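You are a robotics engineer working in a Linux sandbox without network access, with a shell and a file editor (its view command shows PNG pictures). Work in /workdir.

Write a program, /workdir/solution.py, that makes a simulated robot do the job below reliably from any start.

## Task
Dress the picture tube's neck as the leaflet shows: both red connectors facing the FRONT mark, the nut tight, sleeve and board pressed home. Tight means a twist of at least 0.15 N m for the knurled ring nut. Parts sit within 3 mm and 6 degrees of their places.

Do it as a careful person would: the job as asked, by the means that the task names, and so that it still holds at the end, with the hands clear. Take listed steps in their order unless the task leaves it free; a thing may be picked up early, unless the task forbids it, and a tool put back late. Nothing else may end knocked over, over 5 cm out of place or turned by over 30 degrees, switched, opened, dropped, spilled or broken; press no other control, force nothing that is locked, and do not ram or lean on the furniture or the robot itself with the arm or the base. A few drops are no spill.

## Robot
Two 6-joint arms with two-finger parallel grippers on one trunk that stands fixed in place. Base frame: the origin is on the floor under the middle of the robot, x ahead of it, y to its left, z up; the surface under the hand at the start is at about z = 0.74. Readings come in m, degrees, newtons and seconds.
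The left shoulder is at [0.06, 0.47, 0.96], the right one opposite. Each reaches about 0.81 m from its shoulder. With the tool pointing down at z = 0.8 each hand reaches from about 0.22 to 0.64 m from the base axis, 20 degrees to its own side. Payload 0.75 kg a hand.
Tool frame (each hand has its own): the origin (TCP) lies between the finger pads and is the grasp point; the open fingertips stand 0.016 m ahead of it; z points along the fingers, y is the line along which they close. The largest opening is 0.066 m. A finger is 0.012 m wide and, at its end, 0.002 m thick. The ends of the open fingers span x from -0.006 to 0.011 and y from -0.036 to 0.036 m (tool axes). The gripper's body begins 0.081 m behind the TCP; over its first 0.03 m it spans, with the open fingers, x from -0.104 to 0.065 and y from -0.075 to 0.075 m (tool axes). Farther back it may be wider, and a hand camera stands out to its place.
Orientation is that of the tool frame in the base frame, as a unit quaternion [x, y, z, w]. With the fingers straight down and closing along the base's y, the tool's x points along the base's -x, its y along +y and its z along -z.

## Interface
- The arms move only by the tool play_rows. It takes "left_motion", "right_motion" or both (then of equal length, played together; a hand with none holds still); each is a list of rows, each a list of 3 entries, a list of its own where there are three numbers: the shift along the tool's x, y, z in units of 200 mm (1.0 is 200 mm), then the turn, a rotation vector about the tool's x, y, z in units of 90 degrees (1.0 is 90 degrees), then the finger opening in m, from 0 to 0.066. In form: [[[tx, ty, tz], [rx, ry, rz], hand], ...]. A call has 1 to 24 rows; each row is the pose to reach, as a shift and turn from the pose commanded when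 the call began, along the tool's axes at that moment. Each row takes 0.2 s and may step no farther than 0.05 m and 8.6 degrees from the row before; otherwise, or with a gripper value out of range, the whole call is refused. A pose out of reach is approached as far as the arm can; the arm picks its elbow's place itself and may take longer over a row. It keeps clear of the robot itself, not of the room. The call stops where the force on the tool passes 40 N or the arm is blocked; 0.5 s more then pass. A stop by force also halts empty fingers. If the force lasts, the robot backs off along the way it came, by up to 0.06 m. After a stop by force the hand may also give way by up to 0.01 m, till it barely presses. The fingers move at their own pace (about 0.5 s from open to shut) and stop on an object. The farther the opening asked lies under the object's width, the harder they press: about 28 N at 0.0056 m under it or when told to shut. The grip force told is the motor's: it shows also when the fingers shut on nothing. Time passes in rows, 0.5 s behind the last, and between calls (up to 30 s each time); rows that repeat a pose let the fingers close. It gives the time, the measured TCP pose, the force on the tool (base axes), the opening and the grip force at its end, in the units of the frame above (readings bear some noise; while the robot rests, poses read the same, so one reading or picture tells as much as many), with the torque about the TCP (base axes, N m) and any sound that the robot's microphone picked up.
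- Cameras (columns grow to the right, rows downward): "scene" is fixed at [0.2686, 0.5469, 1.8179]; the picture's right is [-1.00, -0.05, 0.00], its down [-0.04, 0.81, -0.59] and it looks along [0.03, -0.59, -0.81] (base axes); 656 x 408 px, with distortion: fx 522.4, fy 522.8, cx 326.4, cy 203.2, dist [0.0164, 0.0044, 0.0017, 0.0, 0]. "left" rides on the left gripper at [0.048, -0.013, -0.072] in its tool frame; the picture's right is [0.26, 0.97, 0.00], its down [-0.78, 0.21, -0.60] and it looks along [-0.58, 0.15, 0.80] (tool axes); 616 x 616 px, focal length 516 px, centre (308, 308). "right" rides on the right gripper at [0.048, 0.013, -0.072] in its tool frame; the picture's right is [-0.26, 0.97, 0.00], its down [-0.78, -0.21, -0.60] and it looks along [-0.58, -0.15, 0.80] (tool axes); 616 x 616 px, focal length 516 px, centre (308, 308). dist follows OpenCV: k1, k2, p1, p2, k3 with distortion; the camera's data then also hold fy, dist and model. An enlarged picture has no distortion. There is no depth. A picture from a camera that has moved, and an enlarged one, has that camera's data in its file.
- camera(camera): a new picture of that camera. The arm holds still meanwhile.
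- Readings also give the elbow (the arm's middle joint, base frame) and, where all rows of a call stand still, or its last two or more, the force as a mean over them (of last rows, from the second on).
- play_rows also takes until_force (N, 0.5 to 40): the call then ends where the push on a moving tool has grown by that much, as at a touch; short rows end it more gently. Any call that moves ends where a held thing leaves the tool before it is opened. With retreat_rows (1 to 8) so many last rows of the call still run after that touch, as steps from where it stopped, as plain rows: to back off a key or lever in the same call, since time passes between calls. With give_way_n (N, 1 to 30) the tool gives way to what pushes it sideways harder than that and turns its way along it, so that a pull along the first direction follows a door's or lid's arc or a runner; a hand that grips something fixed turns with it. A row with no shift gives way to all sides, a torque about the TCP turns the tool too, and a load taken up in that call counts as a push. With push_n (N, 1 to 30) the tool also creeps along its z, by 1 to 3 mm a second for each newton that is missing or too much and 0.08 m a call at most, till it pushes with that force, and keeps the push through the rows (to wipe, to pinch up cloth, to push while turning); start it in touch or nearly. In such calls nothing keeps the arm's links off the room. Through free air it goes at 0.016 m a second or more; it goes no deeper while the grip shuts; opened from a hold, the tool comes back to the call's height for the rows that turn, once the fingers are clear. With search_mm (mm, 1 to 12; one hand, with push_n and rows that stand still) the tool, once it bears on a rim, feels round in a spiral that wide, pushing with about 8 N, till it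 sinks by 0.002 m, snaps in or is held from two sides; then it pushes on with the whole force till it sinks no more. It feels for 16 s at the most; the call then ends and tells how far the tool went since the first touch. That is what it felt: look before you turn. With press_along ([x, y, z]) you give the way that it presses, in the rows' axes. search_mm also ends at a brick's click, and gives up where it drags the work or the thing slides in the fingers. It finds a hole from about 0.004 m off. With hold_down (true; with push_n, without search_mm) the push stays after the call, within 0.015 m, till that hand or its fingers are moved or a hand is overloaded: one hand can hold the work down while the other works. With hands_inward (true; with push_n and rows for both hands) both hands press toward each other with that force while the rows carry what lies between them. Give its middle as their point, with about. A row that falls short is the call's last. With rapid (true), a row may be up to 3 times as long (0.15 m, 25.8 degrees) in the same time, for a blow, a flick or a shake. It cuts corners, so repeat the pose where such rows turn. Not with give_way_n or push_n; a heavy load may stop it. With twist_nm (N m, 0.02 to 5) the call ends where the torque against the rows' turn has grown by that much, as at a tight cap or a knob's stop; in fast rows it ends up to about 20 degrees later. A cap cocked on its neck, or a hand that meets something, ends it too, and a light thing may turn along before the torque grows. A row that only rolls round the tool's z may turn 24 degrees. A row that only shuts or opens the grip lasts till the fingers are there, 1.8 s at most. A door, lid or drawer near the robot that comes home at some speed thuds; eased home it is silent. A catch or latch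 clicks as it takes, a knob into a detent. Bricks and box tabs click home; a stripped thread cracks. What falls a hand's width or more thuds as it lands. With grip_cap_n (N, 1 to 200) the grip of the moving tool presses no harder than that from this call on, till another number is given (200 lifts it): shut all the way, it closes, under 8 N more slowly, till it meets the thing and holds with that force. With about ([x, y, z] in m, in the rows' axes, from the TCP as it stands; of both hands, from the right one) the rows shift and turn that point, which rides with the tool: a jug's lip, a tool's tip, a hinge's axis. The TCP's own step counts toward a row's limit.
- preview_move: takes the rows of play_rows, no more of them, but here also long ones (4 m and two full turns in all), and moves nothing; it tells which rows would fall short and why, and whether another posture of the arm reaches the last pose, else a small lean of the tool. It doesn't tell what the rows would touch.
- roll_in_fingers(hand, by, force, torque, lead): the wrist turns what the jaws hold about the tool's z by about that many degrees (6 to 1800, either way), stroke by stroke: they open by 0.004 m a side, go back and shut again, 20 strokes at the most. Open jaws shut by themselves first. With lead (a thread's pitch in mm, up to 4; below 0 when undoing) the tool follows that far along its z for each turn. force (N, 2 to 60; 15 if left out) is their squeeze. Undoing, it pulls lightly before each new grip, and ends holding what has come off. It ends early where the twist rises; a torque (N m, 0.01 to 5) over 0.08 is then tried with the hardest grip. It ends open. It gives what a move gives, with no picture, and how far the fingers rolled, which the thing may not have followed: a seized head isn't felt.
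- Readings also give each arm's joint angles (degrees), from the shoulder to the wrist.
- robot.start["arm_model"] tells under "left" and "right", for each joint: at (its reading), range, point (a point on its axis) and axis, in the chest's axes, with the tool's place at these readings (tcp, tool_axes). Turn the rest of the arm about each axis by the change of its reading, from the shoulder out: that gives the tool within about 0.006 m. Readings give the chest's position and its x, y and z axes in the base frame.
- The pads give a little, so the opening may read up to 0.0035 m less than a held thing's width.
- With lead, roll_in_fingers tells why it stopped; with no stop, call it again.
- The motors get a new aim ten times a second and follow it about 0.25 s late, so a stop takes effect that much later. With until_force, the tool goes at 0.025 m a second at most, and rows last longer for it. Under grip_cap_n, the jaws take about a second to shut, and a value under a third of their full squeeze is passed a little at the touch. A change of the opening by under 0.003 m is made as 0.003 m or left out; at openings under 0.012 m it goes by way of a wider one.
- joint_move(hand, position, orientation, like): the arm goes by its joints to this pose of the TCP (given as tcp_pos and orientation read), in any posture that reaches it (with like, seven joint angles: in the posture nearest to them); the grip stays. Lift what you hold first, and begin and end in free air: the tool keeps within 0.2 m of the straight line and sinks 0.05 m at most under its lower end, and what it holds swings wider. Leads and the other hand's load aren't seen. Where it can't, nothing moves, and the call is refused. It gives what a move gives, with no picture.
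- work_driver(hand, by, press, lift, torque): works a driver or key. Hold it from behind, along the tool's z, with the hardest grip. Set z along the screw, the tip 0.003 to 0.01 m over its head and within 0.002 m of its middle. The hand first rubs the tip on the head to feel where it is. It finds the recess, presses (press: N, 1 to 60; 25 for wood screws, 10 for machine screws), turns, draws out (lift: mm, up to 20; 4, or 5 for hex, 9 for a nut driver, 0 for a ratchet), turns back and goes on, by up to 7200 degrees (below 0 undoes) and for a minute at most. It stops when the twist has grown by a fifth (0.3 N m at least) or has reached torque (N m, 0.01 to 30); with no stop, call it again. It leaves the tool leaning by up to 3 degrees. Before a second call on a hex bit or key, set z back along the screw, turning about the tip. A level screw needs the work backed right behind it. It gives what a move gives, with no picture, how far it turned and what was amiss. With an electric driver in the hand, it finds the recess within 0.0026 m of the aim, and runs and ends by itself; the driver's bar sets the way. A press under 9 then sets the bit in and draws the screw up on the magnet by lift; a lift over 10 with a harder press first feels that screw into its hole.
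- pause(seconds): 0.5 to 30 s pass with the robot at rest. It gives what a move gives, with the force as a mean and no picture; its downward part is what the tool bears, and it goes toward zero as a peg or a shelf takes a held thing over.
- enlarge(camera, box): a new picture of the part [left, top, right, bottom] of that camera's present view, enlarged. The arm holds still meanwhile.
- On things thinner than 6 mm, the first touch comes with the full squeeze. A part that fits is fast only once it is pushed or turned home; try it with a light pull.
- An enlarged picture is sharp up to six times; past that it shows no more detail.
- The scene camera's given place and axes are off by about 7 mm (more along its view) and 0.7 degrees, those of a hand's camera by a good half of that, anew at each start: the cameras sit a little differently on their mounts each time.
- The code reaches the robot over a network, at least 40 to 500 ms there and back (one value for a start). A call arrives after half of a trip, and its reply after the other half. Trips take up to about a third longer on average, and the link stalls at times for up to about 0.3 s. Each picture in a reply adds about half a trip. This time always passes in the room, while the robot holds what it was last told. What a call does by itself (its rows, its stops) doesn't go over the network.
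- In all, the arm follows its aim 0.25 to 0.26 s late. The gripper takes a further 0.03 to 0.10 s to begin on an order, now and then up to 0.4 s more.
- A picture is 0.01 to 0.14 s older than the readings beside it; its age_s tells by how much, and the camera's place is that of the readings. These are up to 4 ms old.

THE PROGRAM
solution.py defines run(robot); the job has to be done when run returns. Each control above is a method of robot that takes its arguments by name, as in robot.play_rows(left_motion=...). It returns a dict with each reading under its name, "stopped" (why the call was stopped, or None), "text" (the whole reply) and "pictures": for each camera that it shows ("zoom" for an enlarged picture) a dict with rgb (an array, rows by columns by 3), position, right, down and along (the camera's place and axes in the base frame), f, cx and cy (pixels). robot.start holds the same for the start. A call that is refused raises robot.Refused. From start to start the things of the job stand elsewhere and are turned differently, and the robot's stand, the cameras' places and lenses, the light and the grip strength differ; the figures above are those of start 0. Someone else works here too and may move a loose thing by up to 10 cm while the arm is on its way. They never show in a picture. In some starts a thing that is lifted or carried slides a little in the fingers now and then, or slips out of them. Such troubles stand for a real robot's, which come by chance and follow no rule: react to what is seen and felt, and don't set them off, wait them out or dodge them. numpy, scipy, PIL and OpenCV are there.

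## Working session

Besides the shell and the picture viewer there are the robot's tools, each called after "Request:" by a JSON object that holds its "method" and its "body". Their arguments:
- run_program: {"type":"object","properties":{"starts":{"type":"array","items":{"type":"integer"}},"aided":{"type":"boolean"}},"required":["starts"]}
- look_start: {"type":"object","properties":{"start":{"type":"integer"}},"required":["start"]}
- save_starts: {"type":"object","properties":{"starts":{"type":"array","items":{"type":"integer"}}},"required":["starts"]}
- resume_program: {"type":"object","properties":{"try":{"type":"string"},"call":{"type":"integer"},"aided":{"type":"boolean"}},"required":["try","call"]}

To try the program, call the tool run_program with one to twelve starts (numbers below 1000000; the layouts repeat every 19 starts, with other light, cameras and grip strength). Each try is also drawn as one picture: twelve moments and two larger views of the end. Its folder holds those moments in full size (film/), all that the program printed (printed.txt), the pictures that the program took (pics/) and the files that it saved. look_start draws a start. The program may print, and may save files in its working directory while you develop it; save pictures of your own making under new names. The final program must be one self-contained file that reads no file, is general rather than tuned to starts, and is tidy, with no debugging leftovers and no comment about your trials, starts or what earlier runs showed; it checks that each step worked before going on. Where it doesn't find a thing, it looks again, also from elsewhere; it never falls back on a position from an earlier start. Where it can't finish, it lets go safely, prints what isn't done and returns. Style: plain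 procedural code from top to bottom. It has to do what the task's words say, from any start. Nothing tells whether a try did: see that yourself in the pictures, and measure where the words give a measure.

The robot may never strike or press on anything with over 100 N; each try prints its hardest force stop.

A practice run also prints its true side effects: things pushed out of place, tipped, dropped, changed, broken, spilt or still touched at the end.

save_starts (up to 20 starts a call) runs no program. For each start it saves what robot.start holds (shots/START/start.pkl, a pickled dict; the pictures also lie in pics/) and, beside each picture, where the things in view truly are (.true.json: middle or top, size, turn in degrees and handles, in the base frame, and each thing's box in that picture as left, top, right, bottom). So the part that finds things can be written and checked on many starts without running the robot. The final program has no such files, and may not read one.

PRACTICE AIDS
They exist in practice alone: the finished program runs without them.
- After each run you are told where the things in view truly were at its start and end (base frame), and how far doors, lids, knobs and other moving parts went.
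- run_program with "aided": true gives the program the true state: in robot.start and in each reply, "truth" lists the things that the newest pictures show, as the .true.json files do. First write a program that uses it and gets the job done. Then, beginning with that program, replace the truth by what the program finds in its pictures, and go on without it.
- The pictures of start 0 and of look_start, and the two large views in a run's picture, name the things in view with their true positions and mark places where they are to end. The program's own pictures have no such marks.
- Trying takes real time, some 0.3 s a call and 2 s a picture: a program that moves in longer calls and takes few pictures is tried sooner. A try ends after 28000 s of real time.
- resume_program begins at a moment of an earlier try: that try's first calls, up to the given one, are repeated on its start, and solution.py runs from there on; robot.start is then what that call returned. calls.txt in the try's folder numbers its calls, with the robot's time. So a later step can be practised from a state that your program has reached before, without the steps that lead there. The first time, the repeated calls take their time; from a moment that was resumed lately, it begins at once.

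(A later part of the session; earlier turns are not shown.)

```bash
cd /workdir && cat src/d_see.py src/e_plan.py
```

```text
# ---------------------------------------------------------------- the parts, and finding them in pictures
# Each part's frame lies in the middle of its underside, x toward its front. Model sizes are in mm.

def circle(colour, radius, z, inward=False, centre=(0, 0), count=72, side=0):
    """A face's round edge: points, directions off the face and along the edge. side 1 or -1: its near or far half only."""
    a = np.arange(count) * 2 * np.pi / count
    out = np.c_[np.cos(a), np.sin(a), 0 * a]
    return dict(colour=colour, at=(out * radius + [*centre, z]) / 1000, off=-out if inward else out, along=np.cross(UP, out), side=side)


def outline(colour, corners, z, angle=0, count=12, side=0):
    """A face's straight edges through corners listed counter-clockwise."""
    corners = np.c_[corners, np.full(len(corners), z)] @ rz(np.radians(angle)).T / 1000
    share = np.linspace(0.15, 0.85, count)[:, None]
    along = np.repeat(np.diff(corners, axis=0), count, 0)
    along /= norm(along)[:, None]
    return dict(colour=colour, at=np.concatenate([a + share * (b - a) for a, b in zip(corners, corners[1:])]),
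                off=np.cross(along, UP), along=along, side=side)


def box(x0, x1, y):
    return [(x0, -y), (x1, -y), (x1, y), (x0, y), (x0, -y)]


def patch(x0, x1, y, z, angles=(0,)):
    grid = np.array([(x, w, z) for x in np.linspace(x0, x1, 3) for w in np.linspace(-y, y, 9)]) / 1000
    return np.concatenate([grid @ rz(np.radians(a)).T for a in angles])


def magnet_ring(colour, seat):
    return dict(height=0.004, face=0.004, radius=0.031, rests=0.018, seat=seat, entry=(-0.034, seat + 0.009),
                width=0.044, room=0.016, tips=0.0007, turns=[3, 4, 5, 7] + [np.inf] * 5 + [45] + [np.inf] * 5 + [6, 2, 1, 0],
                bands=[(colour, 16.5, 20.5, 0.3, 1), (colour, 0, 12, 0.6, 0), (colour, 26, 32, 0.6, 0.1)],
                front=(colour, patch(24.5, 29.5, 2.5, 4, (-25, 25))),
                edges=[circle(colour, 21.9, 0, side=1), circle(colour, 21.9, 4, side=-1),
                       circle(colour, 15.1, 0, True, side=1), circle(colour, 15.1, 4, True, side=-1)]
                + [outline(colour, box(23, 30.3, 3.0)[:4], z, a, 10, side) for a in (-25, 25) for z, side in ((0.4, 1), (3.6, -1))])


# In the leaflet's order. face: height of the face that is searched for; rests: its support's height over the mat;
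# seat: its place under the top of the tube's cap; entry: where it meets an edge on the way there, and is past it;
# width, room, tips: the width gripped, the extra opening, and the height that the fingertips go down to;
# turns: the cost of a grip turned 0, 10, ... 180 degrees against the part; bands: colour, radii, and its worst and best share there.
PARTS = {
    "yoke": dict(height=0.047, face=0.047, radius=0.031, rests=0, seat=-0.113, entry=(-0.013, -0.028),
                 width=0.044, room=0.016, tips=0.033, turns=[3, 4, 5, 7, 10, 40, 40, 40, 20, 10, 20, 40, 40, 40, 40, 5, 2, 1, 0],
                 bands=[("white", 13.5, 20.5, 0.4, 1), ("white", 0, 9, 1.3, 0), ("white", 26, 32, 0.6, 0), ("red", 22, 32, -0.04, 0.06)],
                 front=("red", patch(23.5, 26.5, 11.5, 46)),
                 edges=[circle("white", 21.9, 47), circle("white", 11.6, 47, True), outline("red", box(20.3, 27.3, 12.5)[:4], 46, count=20)]),
    "sleeve": dict(height=0.032, face=0.010, radius=0.021, rests=0, seat=-0.066, entry=(-0.013, -0.028),
                   width=0.0286, room=0.016, tips=0.013, turns=[0] * 19,
                   bands=[("black", 0, 19, 0.5, 1), ("black", 25, 32, 0.7, 0), ("mat", 25, 34, -0.1, 0.5)],
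                   edges=[circle("black", 20.5, 0, side=1), circle("black", 20.5, 10, side=-1), circle("black", 13.5, 32, side=-1),
                          circle("rim", 11.4, 32, True)]),
    "orange ring": magnet_ring("orange", -0.057),
    "blue ring": magnet_ring("blue", -0.053),
    "green ring": magnet_ring("green", -0.049),
    "nut": dict(height=0.011, face=0.011, radius=0.021, rests=0, seat=-0.045, entry=(-0.034, -0.039),
                width=0.041, room=0.014, tips=0.003, turns=[0] * 19,
                bands=[("white", 16, 19.5, 0.3, 1), ("white", 0, 12, 0.7, 0), ("white", 25, 31, 0.5, 0)],
                edges=[circle("white", 20.5, 11), circle("white", 14.8, 11, True)]),
    "board": dict(height=0.028, face=0.028, radius=0.038, rests=0, seat=-0.012, entry=(0, -0.004),
                  width=0.028, room=0.012, tips=0.0205, turns=[0, 15, 30] + [np.inf] * 5 + [45, 30, 45] + [np.inf] * 5 + [30, 15, 0],
                  bands=[("white", 0, 12, 0.4, 1), ("white", 19, 25, 0.6, 0), ("red", 16, 28, 0, 0.07), ("green", 16, 30, -0.04, 0.12)],
                  front=("red", patch(18, 22, 11, 21)),
                  edges=[outline("steel", box(-15, 11, 13), 28), outline("red", box(16.2, 22.8, 11.8), 20.8, side=-1),
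                         outline("red", box(16, 23, 12), 13, side=1)]
                  + [circle("white", 3.15, 13, centre=(x, y), count=16) for x in (-21, 21) for y in (-24, 24)]),
}
TUBE_HEIGHT = 0.206
LABEL = dict(front=None, edges=[outline("red", box(71, 87, 35), -198, count=16)])
# Each colour with its white taken out, and how much white a highlight may add to it.
HUES = {"red": ((1, 0.02, 0), 0.6), "orange": ((1, 0.35, 0), 0.4), "blue": ((0, 0.32, 1), 0.6), "green": ((0, 1, 0.16), 0.6)}


def ramp(value, low, high):
    return np.clip((value - low) / (high - low), 0, 1)


def likeness(rgb, colour, glare=0):
    """How well pixels fit a named colour, from 0 to 1. With glare, a hue may be that much paler."""
    red, green, blue = rgb[..., 0], rgb[..., 1], rgb[..., 2]
    most, least = np.maximum(np.maximum(red, green), blue), np.minimum(np.minimum(red, green), blue)
    if colour == "white":
        return ramp(least, 55, 80) * ramp(least / (most + 1), 0.62, 0.72) * ramp(red / (green + 1), 0.75, 0.85)
    if colour == "steel":
        return ramp(least, 25, 40) * ramp(least / (most + 1), 0.62, 0.72)
    if colour in ("black", "rim"):
        return ramp(most, 110, 85) * ramp(0.85 * most - least, 8, 3)
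    if colour == "mat":
        return ramp(norm(rgb / (red + green + blue + 1)[..., None] - MAT / MAT.sum()), 0.07, 0.04) * ramp(most, 30, 50)
    hue, (wanted, palest) = (rgb - least[..., None]) / (most - least + 1)[..., None], HUES[colour]
    return ramp(norm(hue - np.float32(wanted)), 0.22, 0.14) * ramp(least / (most + 1) - glare, palest, palest - 0.1) * ramp(most, 18, 32)


def colours_at(picture, points):
    """The picture's colours at a grid of points, and which of them it shows at all."""
    uv = np.clip(project(picture, points) - 0.5, -9, 9999).astype(np.float32)
    inside = (uv >= 0).all(-1) & (uv <= np.array(picture["rgb"].shape[1::-1]) - 1).all(-1)
    return cv2.remap(picture["rgb"].astype(np.float32), uv[..., 0], uv[..., 1], cv2.INTER_LINEAR), inside


def search(model, pictures, pose, span, cell):
    """Slide the model's pattern over the plane of its face around the pose. Returns the best pose and its votes."""
    p, R = pose
    xs, ys = (np.arange(-s - 0.035, s + 0.035, cell) for s in np.broadcast_to(span, 2))
    grid = p + np.stack(np.broadcast_arrays(xs[:, None], ys, model["face"]), -1) @ R.T
    steps = np.arange(-round(0.035 / cell), round(0.035 / cell) + 1) * cell * 1000
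    radii, votes = np.hypot(steps[:, None], steps), 0
    for picture in pictures:
        (rgb, inside), score = colours_at(picture, grid), 1
        shown = {band[0]: likeness(rgb, band[0]) for band in model["bands"]}
        for colour, inner, outer, bad, good in model["bands"]:
            kernel = ((radii >= inner) & (radii <= outer)).astype(np.float32)
            share = np.where(inside, shown[colour], 0.3 * (good < bad)).astype(np.float32)
            score = score * ramp(cv2.filter2D(share, -1, kernel / kernel.sum()), bad, good)
        votes = votes + score
    margin = len(steps) // 2
    votes = votes[margin:-margin, margin:-margin]
    i, j = np.unravel_index(votes.argmax(), votes.shape)
    return (p + R @ [xs[i + margin], ys[j + margin], 0], R), votes[i, j]


def spun(model, pictures, pose):
    """The pose, turned about its axis to where the pictures show the part's front."""
    if "front" not in model:
        return pose
    colour, points = model["front"]
    turns = np.array([pose[1] @ rz(a) for a in np.radians(np.arange(0, 360, 2))])
    grid = pose[0] + points @ turns.transpose(0, 2, 1)
    return pose[0], turns[sum(likeness(colours_at(picture, grid)[0], colour).mean(1) ** 2 for picture in pictures).argmax()]


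def edge_planes(edge, picture, p, R, reach):
    """Look across a model edge for the real one. Returns its model points and the planes of sight they should lie in."""
    at, off, along = p + edge["at"] @ R.T, edge["off"] @ R.T, edge["along"] @ R.T
    sight = at - picture["eye"]
    step = max(0.7 * norm(sight).mean() / picture["f"], reach / 25)
    n = int(reach / step) + 6
    points = at[:, None] + off[:, None] * (np.arange(-n, n + 1) * step)[:, None]
    samples = [colours_at(picture, points + along[:, None] * step * k) for k in (-2, -1, 0, 1, 2)]
    rgb = np.mean([s[0] for s in samples], 0)
    use = samples[2][1].all(1) & (edge["side"] * np.sum(off * sight, 1) <= 0)
    face = rgb[use, n - 1 - min(int(0.0009 / step), n - 1)]
    face = face[likeness(face, edge["colour"]) > 0.5]
    if len(face) < 4:
        return np.zeros((0, 3)), np.zeros((0, 3)), np.zeros(0)
    own = likeness(cv2.blur(rgb, (3, 1)), edge["colour"])
    rgb, face = np.sqrt(rgb + 2), np.sqrt(np.median(face, 0) + 2)
    means = cv2.blur(rgb, (3, 1))
    inner, outer = means[:, 1:-5], means[:, 5:-1]
    contrast = norm(inner - outer)
    if edge["colour"] in ("white", "rim"):
        contrast *= np.sum(inner - outer, -1) > 0
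    border = own[:, :-6] * (1 if edge["colour"] == "rim" else 1 - own[:, 6:])
    alike = np.exp(-(norm(means[:, :-6] - face) / 2.5) ** 2) * (0.5 if edge["side"] else 1)
    score = np.minimum(contrast, 4) * np.maximum(alike, 0.8 * border) + 0.05 * contrast
    best, rows = score.argmax(1), np.arange(len(at))
    window = np.clip(best[:, None] + np.arange(-3, 4), 0, contrast.shape[1] - 1)
    slope = norm(np.diff(rgb[:, 2:-2], axis=1))
    slope = (slope[:, 1:] + slope[:, :-1])[rows[:, None], window] ** 2
    shift = ((slope * window).sum(1) / (slope.sum(1) + 1e-9) + 3 - n) * step
    use &= score[rows, best] > (0.7 if edge["colour"] == "rim" else 1.3)
    normal = np.cross(sight + off * shift[:, None], along)
    normal /= norm(normal)[:, None]
    return (at - p)[use], normal[use], np.sum(normal * sight, 1)[use]


def fit(model, pictures, pose, lift=0.003, tilt=0.001):
    """Fit the model's edges to the pictures; lift and tilt say how far height and lean may stray from the pose.
    Returns the pose and the share of edge points that agree with it."""
    p, R = pose
    prior = np.array([0.02, 0.02, lift, tilt, tilt, 0.5 if "front" in model else 0.001]) ** -2
    for reach in (0.004, 0.003, 0.002, 0.0012, 0.0008):
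        found = [edge_planes(edge, picture, p, R, reach) for edge in model["edges"] for picture in pictures]
        lever, normal, miss = (np.concatenate(column) for column in zip(*found))
        J, x = np.c_[normal, np.cross(lever, normal)], np.zeros(6)
        strayed = np.r_[p - pose[0], turn_of(R @ pose[1].T)]
        for scale in reach * np.array([0.6, 0.4, 0.3, 0.2, 0.15, 0.15]):
            weight = (1 + ((miss + J @ x) / scale) ** 2) ** -2 / (2 * scale) ** 2
            x = -np.linalg.solve(J.T @ (J * weight[:, None]) + np.diag(prior), J.T @ (weight * miss) + prior * strayed)
        p, R = p + x[:3], turn(x[3:]) @ R
    expected = len(pictures) * sum(len(edge["at"]) / (1 + abs(edge["side"])) for edge in model["edges"])
    return (p, R), np.sum(np.abs(miss + J @ x) < 0.0003) / expected


def grain(picture, point, blur):
    """The direction of the edges at each pixel, as the vector of its doubled angle, spread by the blur (in m at the point)."""
    smooth = cv2.GaussianBlur(np.sqrt(picture["rgb"] + np.float32(2)), (0, 0), 1.5)
    gx, gy = (cv2.Sobel(smooth, -1, a, 1 - a, scale=1 / 8) for a in (1, 0))
    field = cv2.GaussianBlur(np.stack([gy * gy - gx * gx, -2 * gx * gy, gx * gx + gy * gy], -1).sum(2), (0, 0), 1)
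    return cv2.GaussianBlur(field[..., :2] / (field[..., 2:] + 0.006), (0, 0), blur * picture["f"] / norm(point - picture["eye"]))


def support(model, picture, field, places, R):
    """How well the model's edges run along the picture's, whatever their colours, at each of the places."""
    at, off, along = (np.concatenate([edge[key] for edge in model["edges"]]) @ R.T for key in ("at", "off", "along"))
    side, middle = np.concatenate([np.full(len(edge["at"]), edge["side"]) for edge in model["edges"]]), places.mean(0)
    use = side * np.sum(off * (middle + at - picture["eye"]), 1) <= 0
    u, v = (project(picture, middle + at[use] + 1e-4 * along[use]) - project(picture, middle + at[use])).T
    uv, angle = (project(picture, places[:, None] + at[use]) - 0.5).astype(np.float32), 2 * np.arctan2(v, u)
    seen = cv2.remap(field, uv[..., 0], uv[..., 1], cv2.INTER_LINEAR)
    return (seen[..., 0] @ np.cos(angle) + seen[..., 1] @ np.sin(angle)) / len(angle)


def best_fit(model, pictures, guesses, lift, tilt, spin=np.pi):
    """The best of the fits that the guesses lead to, also with the part turned about its axis by up to the spin,
    and how well it agrees. A ring with one tab hidden fits two ways, so the first guess's turn is preferred."""
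    fields = [grain(picture, guesses[0][0], 0.0003) for picture in pictures]

    def edges(p, R):
        return np.mean([support(model, picture, field, p[None], R) for picture, field in zip(pictures, fields)])

    def worth(p, R):
        if "front" not in model:
            return edges(p, R)
        (colour, points), turned = model["front"], abs(wrap(yaw_of(R) - yaw_of(guesses[0][1])))
        front = np.mean([likeness(colours_at(picture, (p + points @ R.T)[None])[0], colour, 0.12) for picture in pictures])
        return edges(p, R) + 0.2 * front - 0.1 * min(turned, 0.9) - (turned > spin)

    pose, agree = max((fit(model, pictures, guess, lift, tilt) for guess in guesses), key=lambda f: 0.5 * f[1] + worth(*f[0]))
    if "front" in model:
        scanned = max(((pose[0], pose[1] @ rz(a)) for a in np.radians(np.arange(0, 360, 2))), key=lambda other: worth(*other))
        fits = [fit(model, pictures, guess, lift, tilt) for guess in (scanned, spun(model, pictures, pose))]
        pose, agree = max([(pose, agree)] + fits, key=lambda f: worth(*f[0]))
    return pose, (agree + edges(*pose)) / 2


def pose_in_fingers(model, picture, pose, standing):
    """Where a held part is, and how well its edges say so. It may have slid along the pads, spun or, unless it still
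    stands on its support, swung between them; unchanged is likeliest."""
    (p, R), axes, steps = pose, picture["tool"][1], np.arange(-0.012, 0.0125, 0.001)
    lever, shifts = picture["tool"][0] + axes @ (0.004, 0, 0.013) - p, np.stack(np.broadcast_arrays(steps[:, None], 0, steps), -1).reshape(-1, 3)
    coarse, sharp = (grain(picture, p + lever, blur) for blur in (0.0005, 0.00025))

    def odds(places, R_new):
        slide, swing = norm(places + R_new @ R.T @ lever - p - lever), tilt_of(R.T @ R_new)
        return 1 - 0.13 * np.hypot(slide / 0.007, swing / 0.2) ** 0.5

    def worth(pose):
        return support(model, picture, sharp, pose[0][None], pose[1])[0] * odds(*pose)

    found, swings = [], [0] if standing else np.radians(np.arange(-24, 25, 3))
    for swing, spin in itertools.product(swings, np.radians(np.arange(-15, 16, 5)) if "front" in model else [0]):
        swung = turn(swing * axes[:, 1])
        places, R_new = p + lever - swung @ lever + shifts @ axes.T, swung @ R @ rz(spin)
        scores = support(model, picture, coarse, places, R_new) * odds(places, R_new)
        found.append((scores.max(), (places[scores.argmax()], R_new)))
    moved = max(found, key=lambda f: f[0])[1]
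    fits = [fit(model, [picture], start, 0.003, tilt)[0] for start in (pose, moved) for tilt in ([0.002] if standing else [0.002, 0.05])]
    best = max([pose, moved] + fits, key=worth)
    return best, worth(best)


# ---------------------------------------------------------------- choosing grips that are in reach and clear of things

TRAVEL = 0.295
HEADINGS = np.radians(np.arange(0, 360, 10))
LEANS = np.radians([0, 7, 14, 21, 28, 35, 42, -10, -20, -30])
LOW_LIMITS, HIGH_LIMITS = np.radians([-120, -60, 0, -100, 15, -160]), np.radians([120, 77, 135, 100, 120, 160])


def gripper_points(opening):
    """Points on the fingers, their rail, the camera, the bracket opposite and the wrist, in the tool frame."""
    points = [(0.003 + 0.003 * s + x * (0.005 + 0.019 * s), side * (opening / 2 + y * (0.003 + 0.016 * s)), 0.016 - 0.058 * s)
              for s in (0, 0.2, 0.5, 1) for x in (-1, 1) for y in (0, 1) for side in (-1, 1)]
    points += [(x, y, z) for x in (-0.024, 0.024) for y in np.linspace(-0.075, 0.075, 7) for z in (-0.065, -0.1)]
    points += [(x, y, -0.068) for x in (0.045, 0.068) for y in (-0.025, 0.025)]
    points += [(x, y, -0.094) for x in (-0.112, -0.085, -0.055) for y in (-0.027, 0, 0.027)]
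    points += [(0.04 * np.cos(a), 0.04 * np.sin(a), z) for z in (-0.135, -0.19) for a in np.arange(6) * np.pi / 3]
    return np.array(points)


def askew(pose):
    return tilt_of(pose[1]) > 0.12


def on_peg(name, pose):
    return PARTS[name]["rests"] > 0 and abs(pose[0][2] - WORLD["table"] - PARTS[name]["rests"]) < 0.005 and not askew(pose)


def floor_under(name, pose):
    return pose[0][2] - PARTS[name]["width"] / 2 * np.sin(tilt_of(pose[1]))


def obstacles(but, neck=True):
    """Each obstacle is what lies under a rounded rectangle: its middle, axes, half sizes and corner radius."""
    (cap, axes), table, pegs = WORLD["tube"], WORLD["table"], list(WORLD["pegs"].values())
    foot = np.r_[cap[:2], table]
    things = [(np.array([-0.3, 0, 0.835]), np.eye(3), 0.485, 1.0, 0), (foot + 0.010 * UP, axes, 0.090, 0.108, 0),
              (foot + 0.042 * UP, axes, 0.042, 0.107, 0), (foot + 0.065 * UP, axes, 0.040, 0.060, 0.028),
              (foot + 0.088 * UP, axes, 0.015, 0.030, 0.035)] + WORLD["leaflet"]
    if neck:
        things += [(cap, axes, 0, 0, 0.014)]
        things += [(cap + (PARTS[name]["seat"] + PARTS[name]["height"]) * UP, axes, 0, 0, PARTS[name]["radius"]) for name in WORLD["done"]]
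    for name, (p, R) in WORLD["loose"].items():
        top, model = p + PARTS[name]["height"] * UP, PARTS[name]
        if name != but:
            things += [(top, R, 0, 0, 0.022), (top + 0.024 * R[:, 0], R, 0.003, 0.012, 0.003)] if model["rests"] else [(top, R, 0, 0, model["radius"])]
    for peg in pegs:
        row = rz(np.arctan2(*(pegs[0] - pegs[-1])[1::-1]))
        things += [(peg + 0.003 * UP, row, 0, 0, 0.012), (peg - 0.003 * UP, row, 0, 0, 0.015), (peg - 0.013 * UP, row, 0.03, 0.034, 0)]
    return [np.array(column) for column in zip(*things)]


def clearance(points, things):
    middle, axes, half_x, half_y, radius = things
    local = (points - middle[:, None]) @ axes
    beside = np.hypot(np.maximum(np.abs(local[..., 0]) - half_x[:, None], 0), np.maximum(np.abs(local[..., 1]) - half_y[:, None], 0))
    return np.hypot(np.maximum(beside - radius[:, None], 0), np.maximum(local[..., 2], 0)).min()


def stretch(arm, p, R):
    return norm(p - arm["hand"] * R[:, 2] - arm["shoulder"] - arm["error"][12:])


def strain(arm, p, R):
    """The cost of a posture: it grows near full stretch and near a straight wrist, and is infinite out of reach."""
    if stretch(arm, p, R) > REACH or norm((p - arm["hand"] * R[:, 2] - arm["shoulder"])[:2]) < 0.12:
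        return np.inf
    q = inverse(arm, p, R)
    if (q < LOW_LIMITS).any() or (q > HIGH_LIMITS).any():
        return np.inf
    return 8 * ramp(stretch(arm, p, R), 0.57, REACH) + 20 * ramp(q[4], 0.6, 0.26) + 20 * ramp(abs(q[3]), 1.0, 1.75)


def overhead(arm, p, R):
    """The pose at travelling height over p, drawn in toward the shoulder as far as its reach needs."""
    top = np.r_[p[:2], max(p[2], WORLD["table"] + TRAVEL)]
    inward = np.r_[(arm["shoulder"] - top + arm["hand"] * R[:, 2])[:2], 0]
    while stretch(arm, top, R) > REACH - 0.004 and norm(top - p) < 0.5:
        top = top + inward / norm(inward) * 0.004
    return top, R


def grip_pose(name, pose, hand_turn, lean):
    """The tool's pose that pinches a part, turned against it and leant. The fingertips are 10 mm wide, and leant ones
    take the part near their low corner; a ring on its peg is taken deeper."""
    R, tips = pointing(yaw_of(pose[1]) + hand_turn, lean), PARTS[name]["tips"]
    along = 0.0035 * np.tanh(lean / 0.25)
    height = floor_under(name, pose) + tips - 0.0027 * on_peg(name, pose) + (0.005 - abs(along)) * abs(np.sin(lean))
    return np.r_[(pose[0] + tips * pose[1][:, 2])[:2], height] - R @ (0.003 + along, 0, 0.016), R


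def way_in(arm, p, R):
    """From travelling height to a grip: overhead, the pose to look from, and just above the part."""
    look = p - 0.06 * R[:, 2]
    return [overhead(arm, look, R), (look, R), (p + 0.022 * UP, R)]


def way_out(arm, p, R):
    """From a grip straight up as far as the arm reaches, then to travelling height."""
    rise = 0.035
    while rise < 0.15 and stretch(arm, p + (rise + 0.02) * UP, R) < REACH - 0.004:
        rise += 0.02
    return [(p + rise * UP, R), overhead(arm, p + rise * UP, R)]


def swept(points, poses):
    """Where points that ride with the tool (given in the base's axes) pass on a path without turns."""
    places = np.concatenate([np.linspace(a[0], b[0], 2 + int(norm(a[0] - b[0]) / 0.03)) for a, b in zip(poses, poses[1:])])
    return (places[:, None] + points).reshape(-1, 3)


def path_cost(arm, name, poses, things):
    """How awkward a path is; infinite where it is out of reach or the arm touches something."""
    cost = max(strain(arm, *pose) for pose in poses)
    if np.isinf(cost):
        return cost
    hand = gripper_points(PARTS[name]["width"] + PARTS[name]["room"]) @ poses[0][1].T
    pivots = forward(arm, inverse(arm, *min(poses, key=lambda pose: pose[0][2])))[3]
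    forearm = np.linspace(pivots[2], pivots[3], 10) + arm["error"][12:]
    gap = min(clearance(swept(hand, poses), things), clearance(forearm, things) - 0.045)
    return cost + np.interp(gap, (0, 0.003, 0.02), (200, 20, 0)) if gap > 0 else np.inf


def grip_cost(arm, name, pose, hand_turn, lean, things):
    """The cost of gripping a part at this pose and lifting it away. What it rests on is no obstacle, but a floor."""
    model, grip, floor = PARTS[name], grip_pose(name, pose, hand_turn, lean), floor_under(name, pose)
    if np.isinf(strain(arm, *grip)):
        return np.inf
    things, out = [column[things[0][:, 2] > floor + 0.004] for column in things], way_out(arm, *grip)
    rim = pose[0] + model["radius"] * np.c_[np.cos(HEADINGS), np.sin(HEADINGS), 0 * HEADINGS][::3]
    under = floor - (gripper_points(model["width"] + model["room"]) @ grip[1][2]).min() - grip[0][2]
    if under > 0.0025 or clearance(swept(rim - grip[0], out), things) < 0.006:
        return np.inf
    return path_cost(arm, name, way_in(arm, *grip) + [grip] + out, things) + np.degrees(abs(lean)) * 0.2


def table_costs(arm, name, pose, things):
    return np.array([[grip_cost(arm, name, pose, hand_turn, lean, things) for lean in LEANS] for hand_turn in HEADINGS])


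def neck_costs(arm, name):
    """The cost of bringing a part down over the neck, by heading and lean."""
    costs, things = np.full((len(HEADINGS), len(LEANS)), np.inf), obstacles(name, neck=False)
    for (i, heading), (j, lean) in itertools.product(enumerate(HEADINGS), enumerate(LEANS)):
        if arm["knows_neck"] and 0 <= lean < 0.7:
            path = [grip_pose(name, upright(WORLD["tube"][0] + z * UP), heading, lean) for z in (0.014, PARTS[name]["seat"])]
            costs[i, j] = path_cost(arm, name, path, things) + np.degrees(lean) * 0.5
    return costs


def free_spots(name):
    """Bare places on the mat, well apart, where a part can be set down for a new grip, each with a cost near the mat's edge."""
    things, spots = obstacles(name), []
    grid = np.stack(np.broadcast_arrays(np.arange(0.1, 0.7, 0.01)[:, None], np.arange(-0.6, 0.6, 0.01), WORLD["table"]), -1)
    mat = (sum(likeness(colours_at(picture, grid)[0], "mat") for picture in WORLD["pictures"]) > 1).astype(np.uint8)
    bare = grid[(cv2.distanceTransform(mat, cv2.DIST_L2, 5) > 4.4) & (grid[..., 0] < 0.53) & (np.abs(grid[..., 1]) < 0.41)]
    border = cv2.convexHull(grid[mat > 0][:, :2].astype(np.float32))
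    for spot in sorted(bare, key=lambda spot: max(norm((spot - arm["shoulder"])[:2]) for arm in ARMS.values())):
        apart = 0.04 + 0.004 * len(spots)
        if all(norm(spot - other) > apart for other in spots) and clearance(spot[None], things) > PARTS[name]["radius"] + 0.022:
            spots.append(spot)
    return spots, np.array([30 * ramp(cv2.pointPolygonTest(border, spot[:2], True), 0.12, 0.05) for spot in spots])


def by_turn(costs):
    """Costs by heading and lean, laid out by the part's yaw, the hand's turn against the part, and lean."""
    steps = np.arange(len(HEADINGS))
    return np.asarray(costs)[..., (steps[:, None] + steps) % len(steps), :]


def turn_costs(name):
    return np.array(PARTS[name]["turns"], float)[np.round(np.abs(wrap(HEADINGS)) / HEADINGS[1]).astype(int), None]


def mounting_costs(name):
    """The cost of mounting by hand, the part's yaw, the hand's turn against the part, and lean."""
    costs = by_turn([neck_costs(arm, name) for arm in ARMS.values()]) + np.where(turn_costs(name) > 10, np.inf, 0)
    if "front" in PARTS[name]:
        costs[:, np.abs(wrap(HEADINGS - yaw_of(WORLD["tube"][1]))) > HEADINGS[1] / 2] = np.inf
    return costs


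def best_leg(name, costs, spots):
    """The arm, its turn against the part and its lean, where the part goes (None for the neck) and the hand's heading there."""
    if np.isinf(costs.min()):
        raise RuntimeError(f"there is no free way to take the {name} to the neck")
    hand, spot, yaw, hand_turn, lean = np.unravel_index(costs.argmin(), costs.shape)
    return dict(arm=ARMS[HANDS[hand]], turn=HEADINGS[hand_turn], lean=LEANS[lean], spot=spots[spot],
                heading=HEADINGS[yaw] + HEADINGS[hand_turn], cost=costs.min())


def plan(name):
    """The next leg of the part's cheapest way onto the neck, with up to three stops on the mat for a new grip.
    A part that leans is first laid flat on the mat."""
    things, grips, pose = obstacles(name), turn_costs(name), WORLD["loose"][name]
    here = np.array([table_costs(arm, name, pose, things) + grips for arm in ARMS.values()])
    ends = at_neck = mounting_costs(name)[:, None]
    spots, risks = [], []
    if askew(pose) or (here + at_neck.min((1, 2))).min() > (70 if PARTS[name]["rests"] else 45):
        spots, risks = free_spots(name)
    if spots:
        there = by_turn([[table_costs(arm, name, upright(spot), things) for spot in spots] for arm in ARMS.values()])
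        for _ in range(3):
            onward = (there + grips + ends.min((1, 2))[:, None, None]).min((0, 3, 4)) + risks[:, None] + 30
            ends = np.concatenate([at_neck, there + onward[..., None, None]], 1)
    costs = here[:, None, None] + ends
    costs[:, 0] += np.inf if askew(pose) else 0
    return best_leg(name, costs, [None] + spots)
```

```bash
cd /workdir && cat src/f_find.py src/g_do.py
```

```text
# ---------------------------------------------------------------- taking stock

def find_leaflet(points):
    """The leaflet as an obstacle: the plane through the raised landmarks away from the tube."""
    raised = points[(points[:, 2] > WORLD["table"] + 0.05) & (points[:, 0] > 0.3) & (norm((points - WORLD["tube"][0])[:, :2]) > 0.13)]
    best, random = raised[:0], np.random.default_rng(0)
    for _ in range(300 if len(raised) > 20 else 0):
        a, b, c = raised[random.choice(len(raised), 3, replace=False)]
        normal = np.cross(b - a, c - a)
        best = max(best, raised[np.abs((raised - a) @ normal) < 0.004 * norm(normal)], key=len)
    if len(best) < 20:
        return []
    middle = best.mean(0)
    normal = np.linalg.svd(best - middle, full_matrices=False)[2][2]
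    normal *= np.sign(normal[2])
    side = np.cross(UP, normal) / norm(normal[:2])
    slope, across = np.cross(normal, side), (best - middle) @ side
    middle = middle + side * (across.max() + across.min()) / 2 + slope * (WORLD["table"] + 0.133 - middle[2]) / slope[2]
    return [(middle, np.c_[side, slope, normal], max(0.43 - np.ptp(across) / 2, 0.22), 0.158, 0)]


def look_at(arm, point, heading, lean, distance):
    """A pose that has the point that far ahead of the fingers, leant further where the reach needs it."""
    R = within_reach(dict(arm, hand=arm["hand"] + distance), point, pointing(heading, lean), REACH - 0.012)
    return point - distance * R[:, 2], R


def find_cradle(pictures, table):
    """The tube's pose (top of the cap, x toward FRONT), from the red label on the cradle that covers the mat."""
    xs, ys, steps = np.arange(0.15, 0.7, 0.003), np.arange(-0.5, 0.5, 0.003), np.arange(-54, 55) * 0.003
    grid = np.stack(np.broadcast_arrays(xs[:, None], ys, table + 0.008), -1)
    red, mat = (sum(likeness(colours_at(picture, grid)[0], colour) for picture in pictures) for colour in ("red", "mat"))
    best = (0.6, None)
    for angle in np.radians(np.arange(0, 360, 3)):
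        x, y, _ = np.moveaxis(np.stack(np.broadcast_arrays(steps[:, None], steps, 0), -1) @ rz(angle), -1, 0)
        label, outside = (np.abs(x - 0.079) < 0.008) & (np.abs(y) < 0.035), np.maximum(np.abs(x) - 0.09, np.abs(y) - 0.108)
        body, margin = outside < 0, (outside > 0) & (outside < 0.015)
        score = cv2.filter2D(ramp(red, 0.5, 2), -1, label / label.sum())
        score += cv2.filter2D(ramp(mat, 2, 5), -1, margin / margin.sum() - 2 * body / body.sum())
        i, j = np.unravel_index(score.argmax(), score.shape)
        if score[i, j] > best[0]:
            best = score[i, j], (np.array([xs[i], ys[j], table + TUBE_HEIGHT]), rz(angle))
    if best[1] is None:
        raise RuntimeError("the cradle's FRONT mark is not in view")
    say("cradle score", best[0])
    return fit(LABEL, pictures, best[1])[0]


def find_cap(pictures, tube):
    """The middle of the cap's top, from the red top of its key in close pictures."""
    offset, rays = tube[1] @ [0.0085, 0, -0.001], []
    key = tube[0] + offset
    for picture in pictures:
        pixel = norm(key - picture["eye"]) / picture["f"]
        stats, middles = cv2.connectedComponentsWithStats((likeness(picture["rgb"].astype(np.float32), "red") > 0.5).astype(np.uint8))[2:]
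        for area, middle in zip(stats[:, 4] * pixel ** 2, middles + 0.5):
            if 1.5e-6 < area < 6e-6 and norm(middle - project(picture, key)) * pixel < 0.010:
                ray = picture["axes"] @ np.r_[middle - picture["centre"], picture["f"]]
                rays.append((np.eye(3) - np.outer(ray, ray) / (ray @ ray), picture["eye"]))
    if len(rays) < 3:
        raise RuntimeError("the key on the tube's cap is not in view")
    for scale in (0.01, 0.002, 0.0005, 0.0003):
        weights = [1 / (scale ** 2 + norm(across @ (key - eye)) ** 2) for across, eye in rays]
        key = np.linalg.solve(sum(w * across for w, (across, _) in zip(weights, rays)),
                              sum(w * across @ eye for w, (across, eye) in zip(weights, rays)))
    say("cap rays", [round(norm(across @ (key - eye)) * 1000, 2) for across, eye in rays])
    return key - offset


def view_cap(arm, cap):
    """Plain and enlarged pictures of the cap from several sides."""
    bearing, plain, close = np.arctan2(*(cap - arm["shoulder"])[1::-1]), [], []
    for swing, lean, distance in ((-60, 0, 0.07), (-35, 25, 0.06), (0, 30, 0.10), (40, 20, 0.07), (65, -5, 0.09), (0, 0, 0.05), (-30, -12, 0.10)):
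        p, R = look_at(arm, cap, bearing + np.radians(swing) * arm["side"], np.radians(lean), distance)
        move(arm, (np.r_[p[:2], max(p[2], cap[2] + 0.08)], R), (p, R), rest=3)
        plain.append(photograph(arm))
        close.append(close_up(arm, cap, 0.022))
    move(arm, overhead(arm, *where(arm)))
    park(arm)
    return plain, close


def likely_places(name, pictures, levels):
    """Where the pictures best show the part standing at each of these heights, with the votes; the best first."""
    planes = [upright(np.array([0.45, 0, WORLD["table"] + z])) for z in levels]
    return sorted((search(PARTS[name], pictures, plane, (0.28, 0.68), 0.002) for plane in planes), key=lambda found: -found[1])


def enter(name, pose):
    WORLD["loose"][name] = pose if askew(pose) else upright(pose[0], yaw_of(pose[1]))
    if on_peg(name, pose):
        WORLD["pegs"][name] = pose[0]


def find_parts(pictures, names):
    """Enter the places of those parts that the pictures show standing on the mat or on a peg."""
    WORLD["pictures"] = pictures
    for name in names:
        pose, votes = likely_places(name, pictures, {0, PARTS[name]["rests"]})[0]
        say("found", name, pose[0].round(3), "votes %.1f" % votes)
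        if votes > 1.6:
            enter(name, spun(PARTS[name], pictures, pose))


def close_views(point, radius):
    """Enlarged pictures of a place from well different sides, taken at travelling height."""
    arm, poses, pictures = min(ARMS.values(), key=lambda arm: norm(arm["shoulder"] - point)), [], []
    for heading, lean in itertools.product(HEADINGS, np.radians([-30, -15, 0, 15])):
        R = pointing(heading, lean)
        p, gaze = point - R @ arm["eye"], R @ arm["gaze"][:, 2]
        p = p + gaze * (WORLD["table"] + TRAVEL - p[2]) / gaze[2]
        if strain(arm, p, R) < 15 and p[0] > 0.15 and -0.15 < arm["side"] * (p - arm["shoulder"])[1] < 0.5:
            poses.append((p, R, gaze))
    arm["grip"], gazes = WIDE_OPEN, [UP]
    for _ in range(4 if poses else 0):
        p, R, gaze = max(poses, key=lambda pose: min(norm(pose[2] - other) for other in gazes) - 0.5 * pose[2][2])
        move(arm, (p, R), rest=3)
        pictures.append(close_up(arm, point, radius))
        gazes.append(gaze)
    park(arm)
    return pictures


def leaning_pose(model, views, place):
    """The pose that best fits the views of a part that may lean or be raised, and how well it does."""
    fits = []
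    for R in [np.eye(3)] + [turn(0.35 * rz(a)[:, 0]) for a in np.arange(8) * np.pi / 4]:
        found = [search(model, views, (place + z * UP, R), 0.02, 0.001) for z in np.arange(-0.012, 0.025, 0.004)]
        fits.append(fit(model, views, spun(model, views, max(found, key=lambda f: f[1])[0]), 0.01, 0.3))
    best = max(fits, key=lambda f: f[1])
    return max(best, fit(model, views, spun(model, views, best[0]), 0.01, 0.3), key=lambda f: f[1])


def find_stray(name, pictures):
    """Look closely at the likeliest places of a part that was moved or has fallen, and enter it where it is seen."""
    model, tried = PARTS[name], [WORLD["tube"][0]]
    for (place, _), votes in likely_places(name, pictures, (0, 0.009, 0.018, 0.04, 0.06)):
        if votes < 0.1 or min(norm((place - other)[:2]) for other in tried) < 0.03:
            continue
        tried.append(place)
        views = close_views(place + model["face"] * UP, model["radius"] + 0.025)
        (p, R), agree = leaning_pose(model, views, place) if views else (upright(place), 0)
        show(model, views[0], (p, R), name)
        say("stray", name, place.round(3), "votes %.1f" % votes, p.round(4), "tilt %.0f agree %.2f" % (np.degrees(tilt_of(R)), agree))
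        if agree > 0.24:
            return enter(name, (p, R))


def take_stock():
    """Survey the table with both hands, calibrate them, and find the tube, the leaflet and the parts."""
    pictures = survey(SURVEY)
    balance(pictures)
    heights = calibrate(pictures)[:, 2]
    WORLD["table"] = np.percentile(heights[np.abs(heights - 0.74) < 0.03], 12)
    cap, axes = find_cradle(pictures, WORLD["table"])
    arms, views = sorted(ARMS.values(), key=lambda arm: norm(arm["shoulder"] - cap)), []
    for arm in arms:
        if arm is arms[0] or norm((arm["shoulder"] - cap)[:2]) < 0.66:
            plain, close = view_cap(arm, cap)
            pictures += plain
            views.append(close)
            arm["knows_neck"] = True
    points = calibrate(pictures)
    for picture in sum(views, []):
        picture["eye"], picture["axes"], _ = camera_pose(picture["arm"], picture["joints"])
    axes = rz(yaw_of(fit(LABEL, pictures, (find_cap(views[0], (cap, axes)), axes))[0][1]))
    caps = [find_cap(close, (cap, axes)) for close in views]
    arms[-1]["error"][12:] += caps[0] - caps[-1]
    say("cap", caps[0], round(np.degrees(yaw_of(axes)), 1), "other", ((caps[0] - caps[-1]) * 1000).round(1))
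    WORLD.update(tube=(caps[0], axes), table=caps[0][2] - TUBE_HEIGHT)
    WORLD["leaflet"] = find_leaflet(points)
    find_parts(pictures, PARTS)


# ---------------------------------------------------------------- fine moves, taking a part and setting it down
# A LookupError says that something is not where it was thought to be; the step then starts over with a new look.

def glide(arm, goal, step=0.005):
    """Go from where the tool truly is to the goal, taking up each joint's slack as it turns round.
    The elbow is never aimed straight: once past that, it would not bend again."""
    here, aim, slack, poses = where(arm), inverse(arm, *arm["aim"]), arm["slack"], []
    path = [here] + [(p, within_reach(arm, p, R, REACH + 0.006)) for p, R in line(arm, here, goal, step)]
    joints = [inverse(arm, p - arm["error"][12:], R) for p, R in path]
    for change in wrap(np.diff(joints, axis=0)):
        taken = np.clip(slack + 6 * change, -play_of(arm), play_of(arm))
        aim, slack = aim + change + taken - slack, taken
        aim[2] = max(aim[2], 0.18)
        poses.append(forward(arm, aim)[:2])
    return play(arm, poses + poses[-1:])["stopped"]


def shift(arm, vector, step=0.005):
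    p, R = where(arm)
    return glide(arm, (p + vector, R), step)


def settle(arm, goal, within, tries):
    """Glide again and again until the tool stands at the goal."""
    for _ in range(tries):
        if glide(arm, goal) or norm(arm["force"]) > 20:
            raise LookupError(f"the {arm['name']} hand has met something")
        p, R = where(arm)
        miss = goal[0] - p
        say("   settle", (miss * 1000).round(1), np.degrees(turn_of(goal[1] @ R.T)).round(1), arm["force"])
        if norm(miss[:2]) < within and abs(miss[2]) < 1.5 * within and norm(turn_of(goal[1] @ R.T)) < 0.015:
            break


def heave(arm, extra, height=0.035):
    """Lift straight up. The shoulder gets a head start, or the other joints would drag the load first."""
    joints = inverse(arm, *arm["aim"])
    joints[1] -= arm["slack"][1] + (1 + extra) * play_of(arm)[1]
    play(arm, [forward(arm, joints)[:2]])
    shift(arm, height * UP, 0.012)


def lower(arm, depth, push, firm=None):
    """Go down by the depth at most, or till the tool pushes that many newtons harder; then ease off.
    With firm, it goes on up to that push as long as no snap has been heard. Returns whether it met something."""
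    floor, base, met = where(arm)[0][2] - depth, None, False
    for _ in range(int(depth / 0.003 + (firm or push) / 2) + 4):
        left = where(arm)[0][2] - floor
        if met or left < 0.0007:
            break
        if base is None or arm["force"][2] < base + 2:
            lead, slack = where(arm)[0] - as_true(arm, *arm["aim"])[0], arm["slack"]
        stopped = shift(arm, -np.clip(left, 0.002, 0.003) * UP)
        state(arm, "lower")
        base = min(arm["force"][2], 3) if base is None else base
        met = bool(stopped) or arm["force"][2] > base + (firm if firm and not WORLD["snapped"] else push)
    reached, (p, R) = where(arm)[0], as_true(arm, *arm["aim"])
    if met or base is not None and reached[2] - p[2] > lead[2] + 0.002:
        play(arm, [as_read(arm, reached - lead, R)] * 2)
        arm["slack"] = slack
    return met


def set_grip(arm, opening):
    arm["grip"] = float(np.clip(opening, 0, WIDE_OPEN))
    play(arm, [arm["aim"]] * 3)


def gripping(arm, name):
    return arm["opening"] > arm["grip"] + 0.003 and abs(arm["opening"] - PARTS[name]["width"]) < 0.008


def inspect(arm, name, pose, span):
    """Find a loose part near the pose."""
    model = PARTS[name]
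    picture = close_up(arm, pose[0] + model["face"] * UP, model["radius"] + span + 0.006)
    p, R = search(model, [picture], pose, span, 0.0007)[0]
    nearby = [(p + rz(a)[:, 0] * r, R) for r in (0.006, 0.012) for a in np.arange(6) * np.pi / 3]
    found, agree = best_fit(model, [picture], [(p, R), pose] + nearby, 0.002, 0.03 if askew(pose) else 0.001)
    show(model, picture, found, name)
    say("  inspect", name, ((found[0] - pose[0]) * 1000).round(1), np.degrees(turn_of(found[1] @ pose[1].T))[2].round(1), "agree %.2f" % agree)
    if agree < 0.28:
        raise LookupError(f"the {name} is not where it was")
    return found


def inspect_held(arm, name, standing=False):
    """Measure anew the part's pose in the tool frame."""
    model, held = PARTS[name], arm["load"]
    if not gripping(arm, name):
        raise LookupError(f"the {name} is not in the fingers")
    picture = close_up(arm, placed(where(arm), held)[0] + model["face"] * UP, model["radius"] + 0.012)
    found, sure = pose_in_fingers(model, picture, placed(picture["tool"], held), standing)
    if sure > 0.25:
        arm["load"] = relative(picture["tool"], found)
    show(model, picture, found, name)
    say("  held", name, (arm["load"][0] * 1000).round(1), "moved", ((arm["load"][0] - held[0]) * 1000).round(1), np.degrees(turn_of(arm["load"][1] @ held[1].T)).round(1), "sure %.2f open %.1f" % (sure, arm["opening"] * 1000))


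def tool_for(arm, p, R):
    """The tool's pose that puts the held part at this pose."""
    R = R @ arm["load"][1].T
    return p - R @ arm["load"][0], R


def facing(arm, heading):
    """The held part's axes when it is upright and the hand has this heading."""
    return rz(heading - yaw_of(arm["load"][1].T @ ry(np.pi)))


def close_on(arm, name, pose, grip):
    """Go down to the grip and shut. For a ring that lies on the table the fingertips feel their way down."""
    if "ring" in name and floor_under(name, pose) < WORLD["table"] + 0.012:
        settle(arm, (grip[0] + 0.005 * UP, grip[1]), 0.001, 4)
        lower(arm, where(arm)[0][2] - grip[0][2] + 0.003, 3)
    else:
        settle(arm, grip, 0.001, 4)
    arm["load"] = relative(where(arm), pose)
    set_grip(arm, PARTS[name]["width"] - 0.012)
    inspect_held(arm, name, standing=not askew(pose))


def pick(name, leg):
    """Take the part and lift it. Returns False if a closer look shows that this grip will not do."""
    arm, model = leg["arm"], PARTS[name]

    def grip():
        return grip_pose(name, WORLD["loose"][name], leg["turn"], leg["lean"])

    arm["grip"] = WIDE_OPEN
    move(arm, overhead(arm, *where(arm)), *way_in(arm, *grip())[:2], rest=3)
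    WORLD["loose"][name] = inspect(arm, name, WORLD["loose"][name], 0.018)
    if np.isinf(grip_cost(arm, name, WORLD["loose"][name], leg["turn"], leg["lean"], obstacles(name))):
        move(arm, overhead(arm, *where(arm)))
        return False
    arm["grip"] = model["width"] + model["room"]
    settle(arm, way_in(arm, *grip())[2], 0.0015, 3)
    pose = WORLD["loose"][name] = inspect(arm, name, WORLD["loose"][name], 0.004)
    WORLD["put_back"] = (leg["spot"], pointing(leg["heading"], leg["lean"])) if askew(pose) else (pose[0], grip()[1])
    close_on(arm, name, pose, grip())
    way = way_out(arm, *where(arm))
    heave(arm, 1.6 if name == "yoke" else 0.7)
    del WORLD["loose"][name]
    inspect_held(arm, name)
    move(arm, *(way if way[0][0][2] > arm["aim"][0][2] else way[1:]))
    return True


def let_go(arm, name):
    set_grip(arm, max(arm["opening"], PARTS[name]["width"]) + 0.012)
    arm["load"] = None
    heave(arm, 0.3, 0.03)


def set_down(arm, name, spot, R):
    """Put the held part on the spot, with R as the tool's axes. If it leans in the fingers, it rights itself when let go."""
    def over(height):
        pose = placed((np.zeros(3), R), arm["load"])
        return spot + height * UP - np.r_[pose[0][:2], floor_under(name, pose)], R

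    move(arm, *way_out(arm, *over(0))[::-1])
    inspect_held(arm, name)
    settle(arm, over(0.008), 0.002, 3)
    lower(arm, 0.016, 4)
    p, axes = placed(where(arm), arm["load"])
    WORLD["loose"][name] = upright(np.r_[p[:2], spot[2]], yaw_of(axes))
    let_go(arm, name)
    move(arm, *way_out(arm, *where(arm)))


def fetch(name):
    """Take the part, by way of the mat if need be, in a grip that can put it on the neck. Returns that leg."""
    for _ in range(6):
        leg = plan(name)
        say("leg", name, leg["arm"]["name"], "lean %.0f turn %.0f cost %.0f" % (np.degrees(leg["lean"]), np.degrees(leg["turn"]), leg["cost"]), leg["spot"])
        for arm in ARMS.values():
            if arm is not leg["arm"]:
                park(arm)
        if pick(name, leg):
            if leg["spot"] is None:
                return leg
            set_down(leg["arm"], name, leg["spot"], pointing(leg["heading"], leg["lean"]))
    raise LookupError(f"no good grip on the {name} came about")
```

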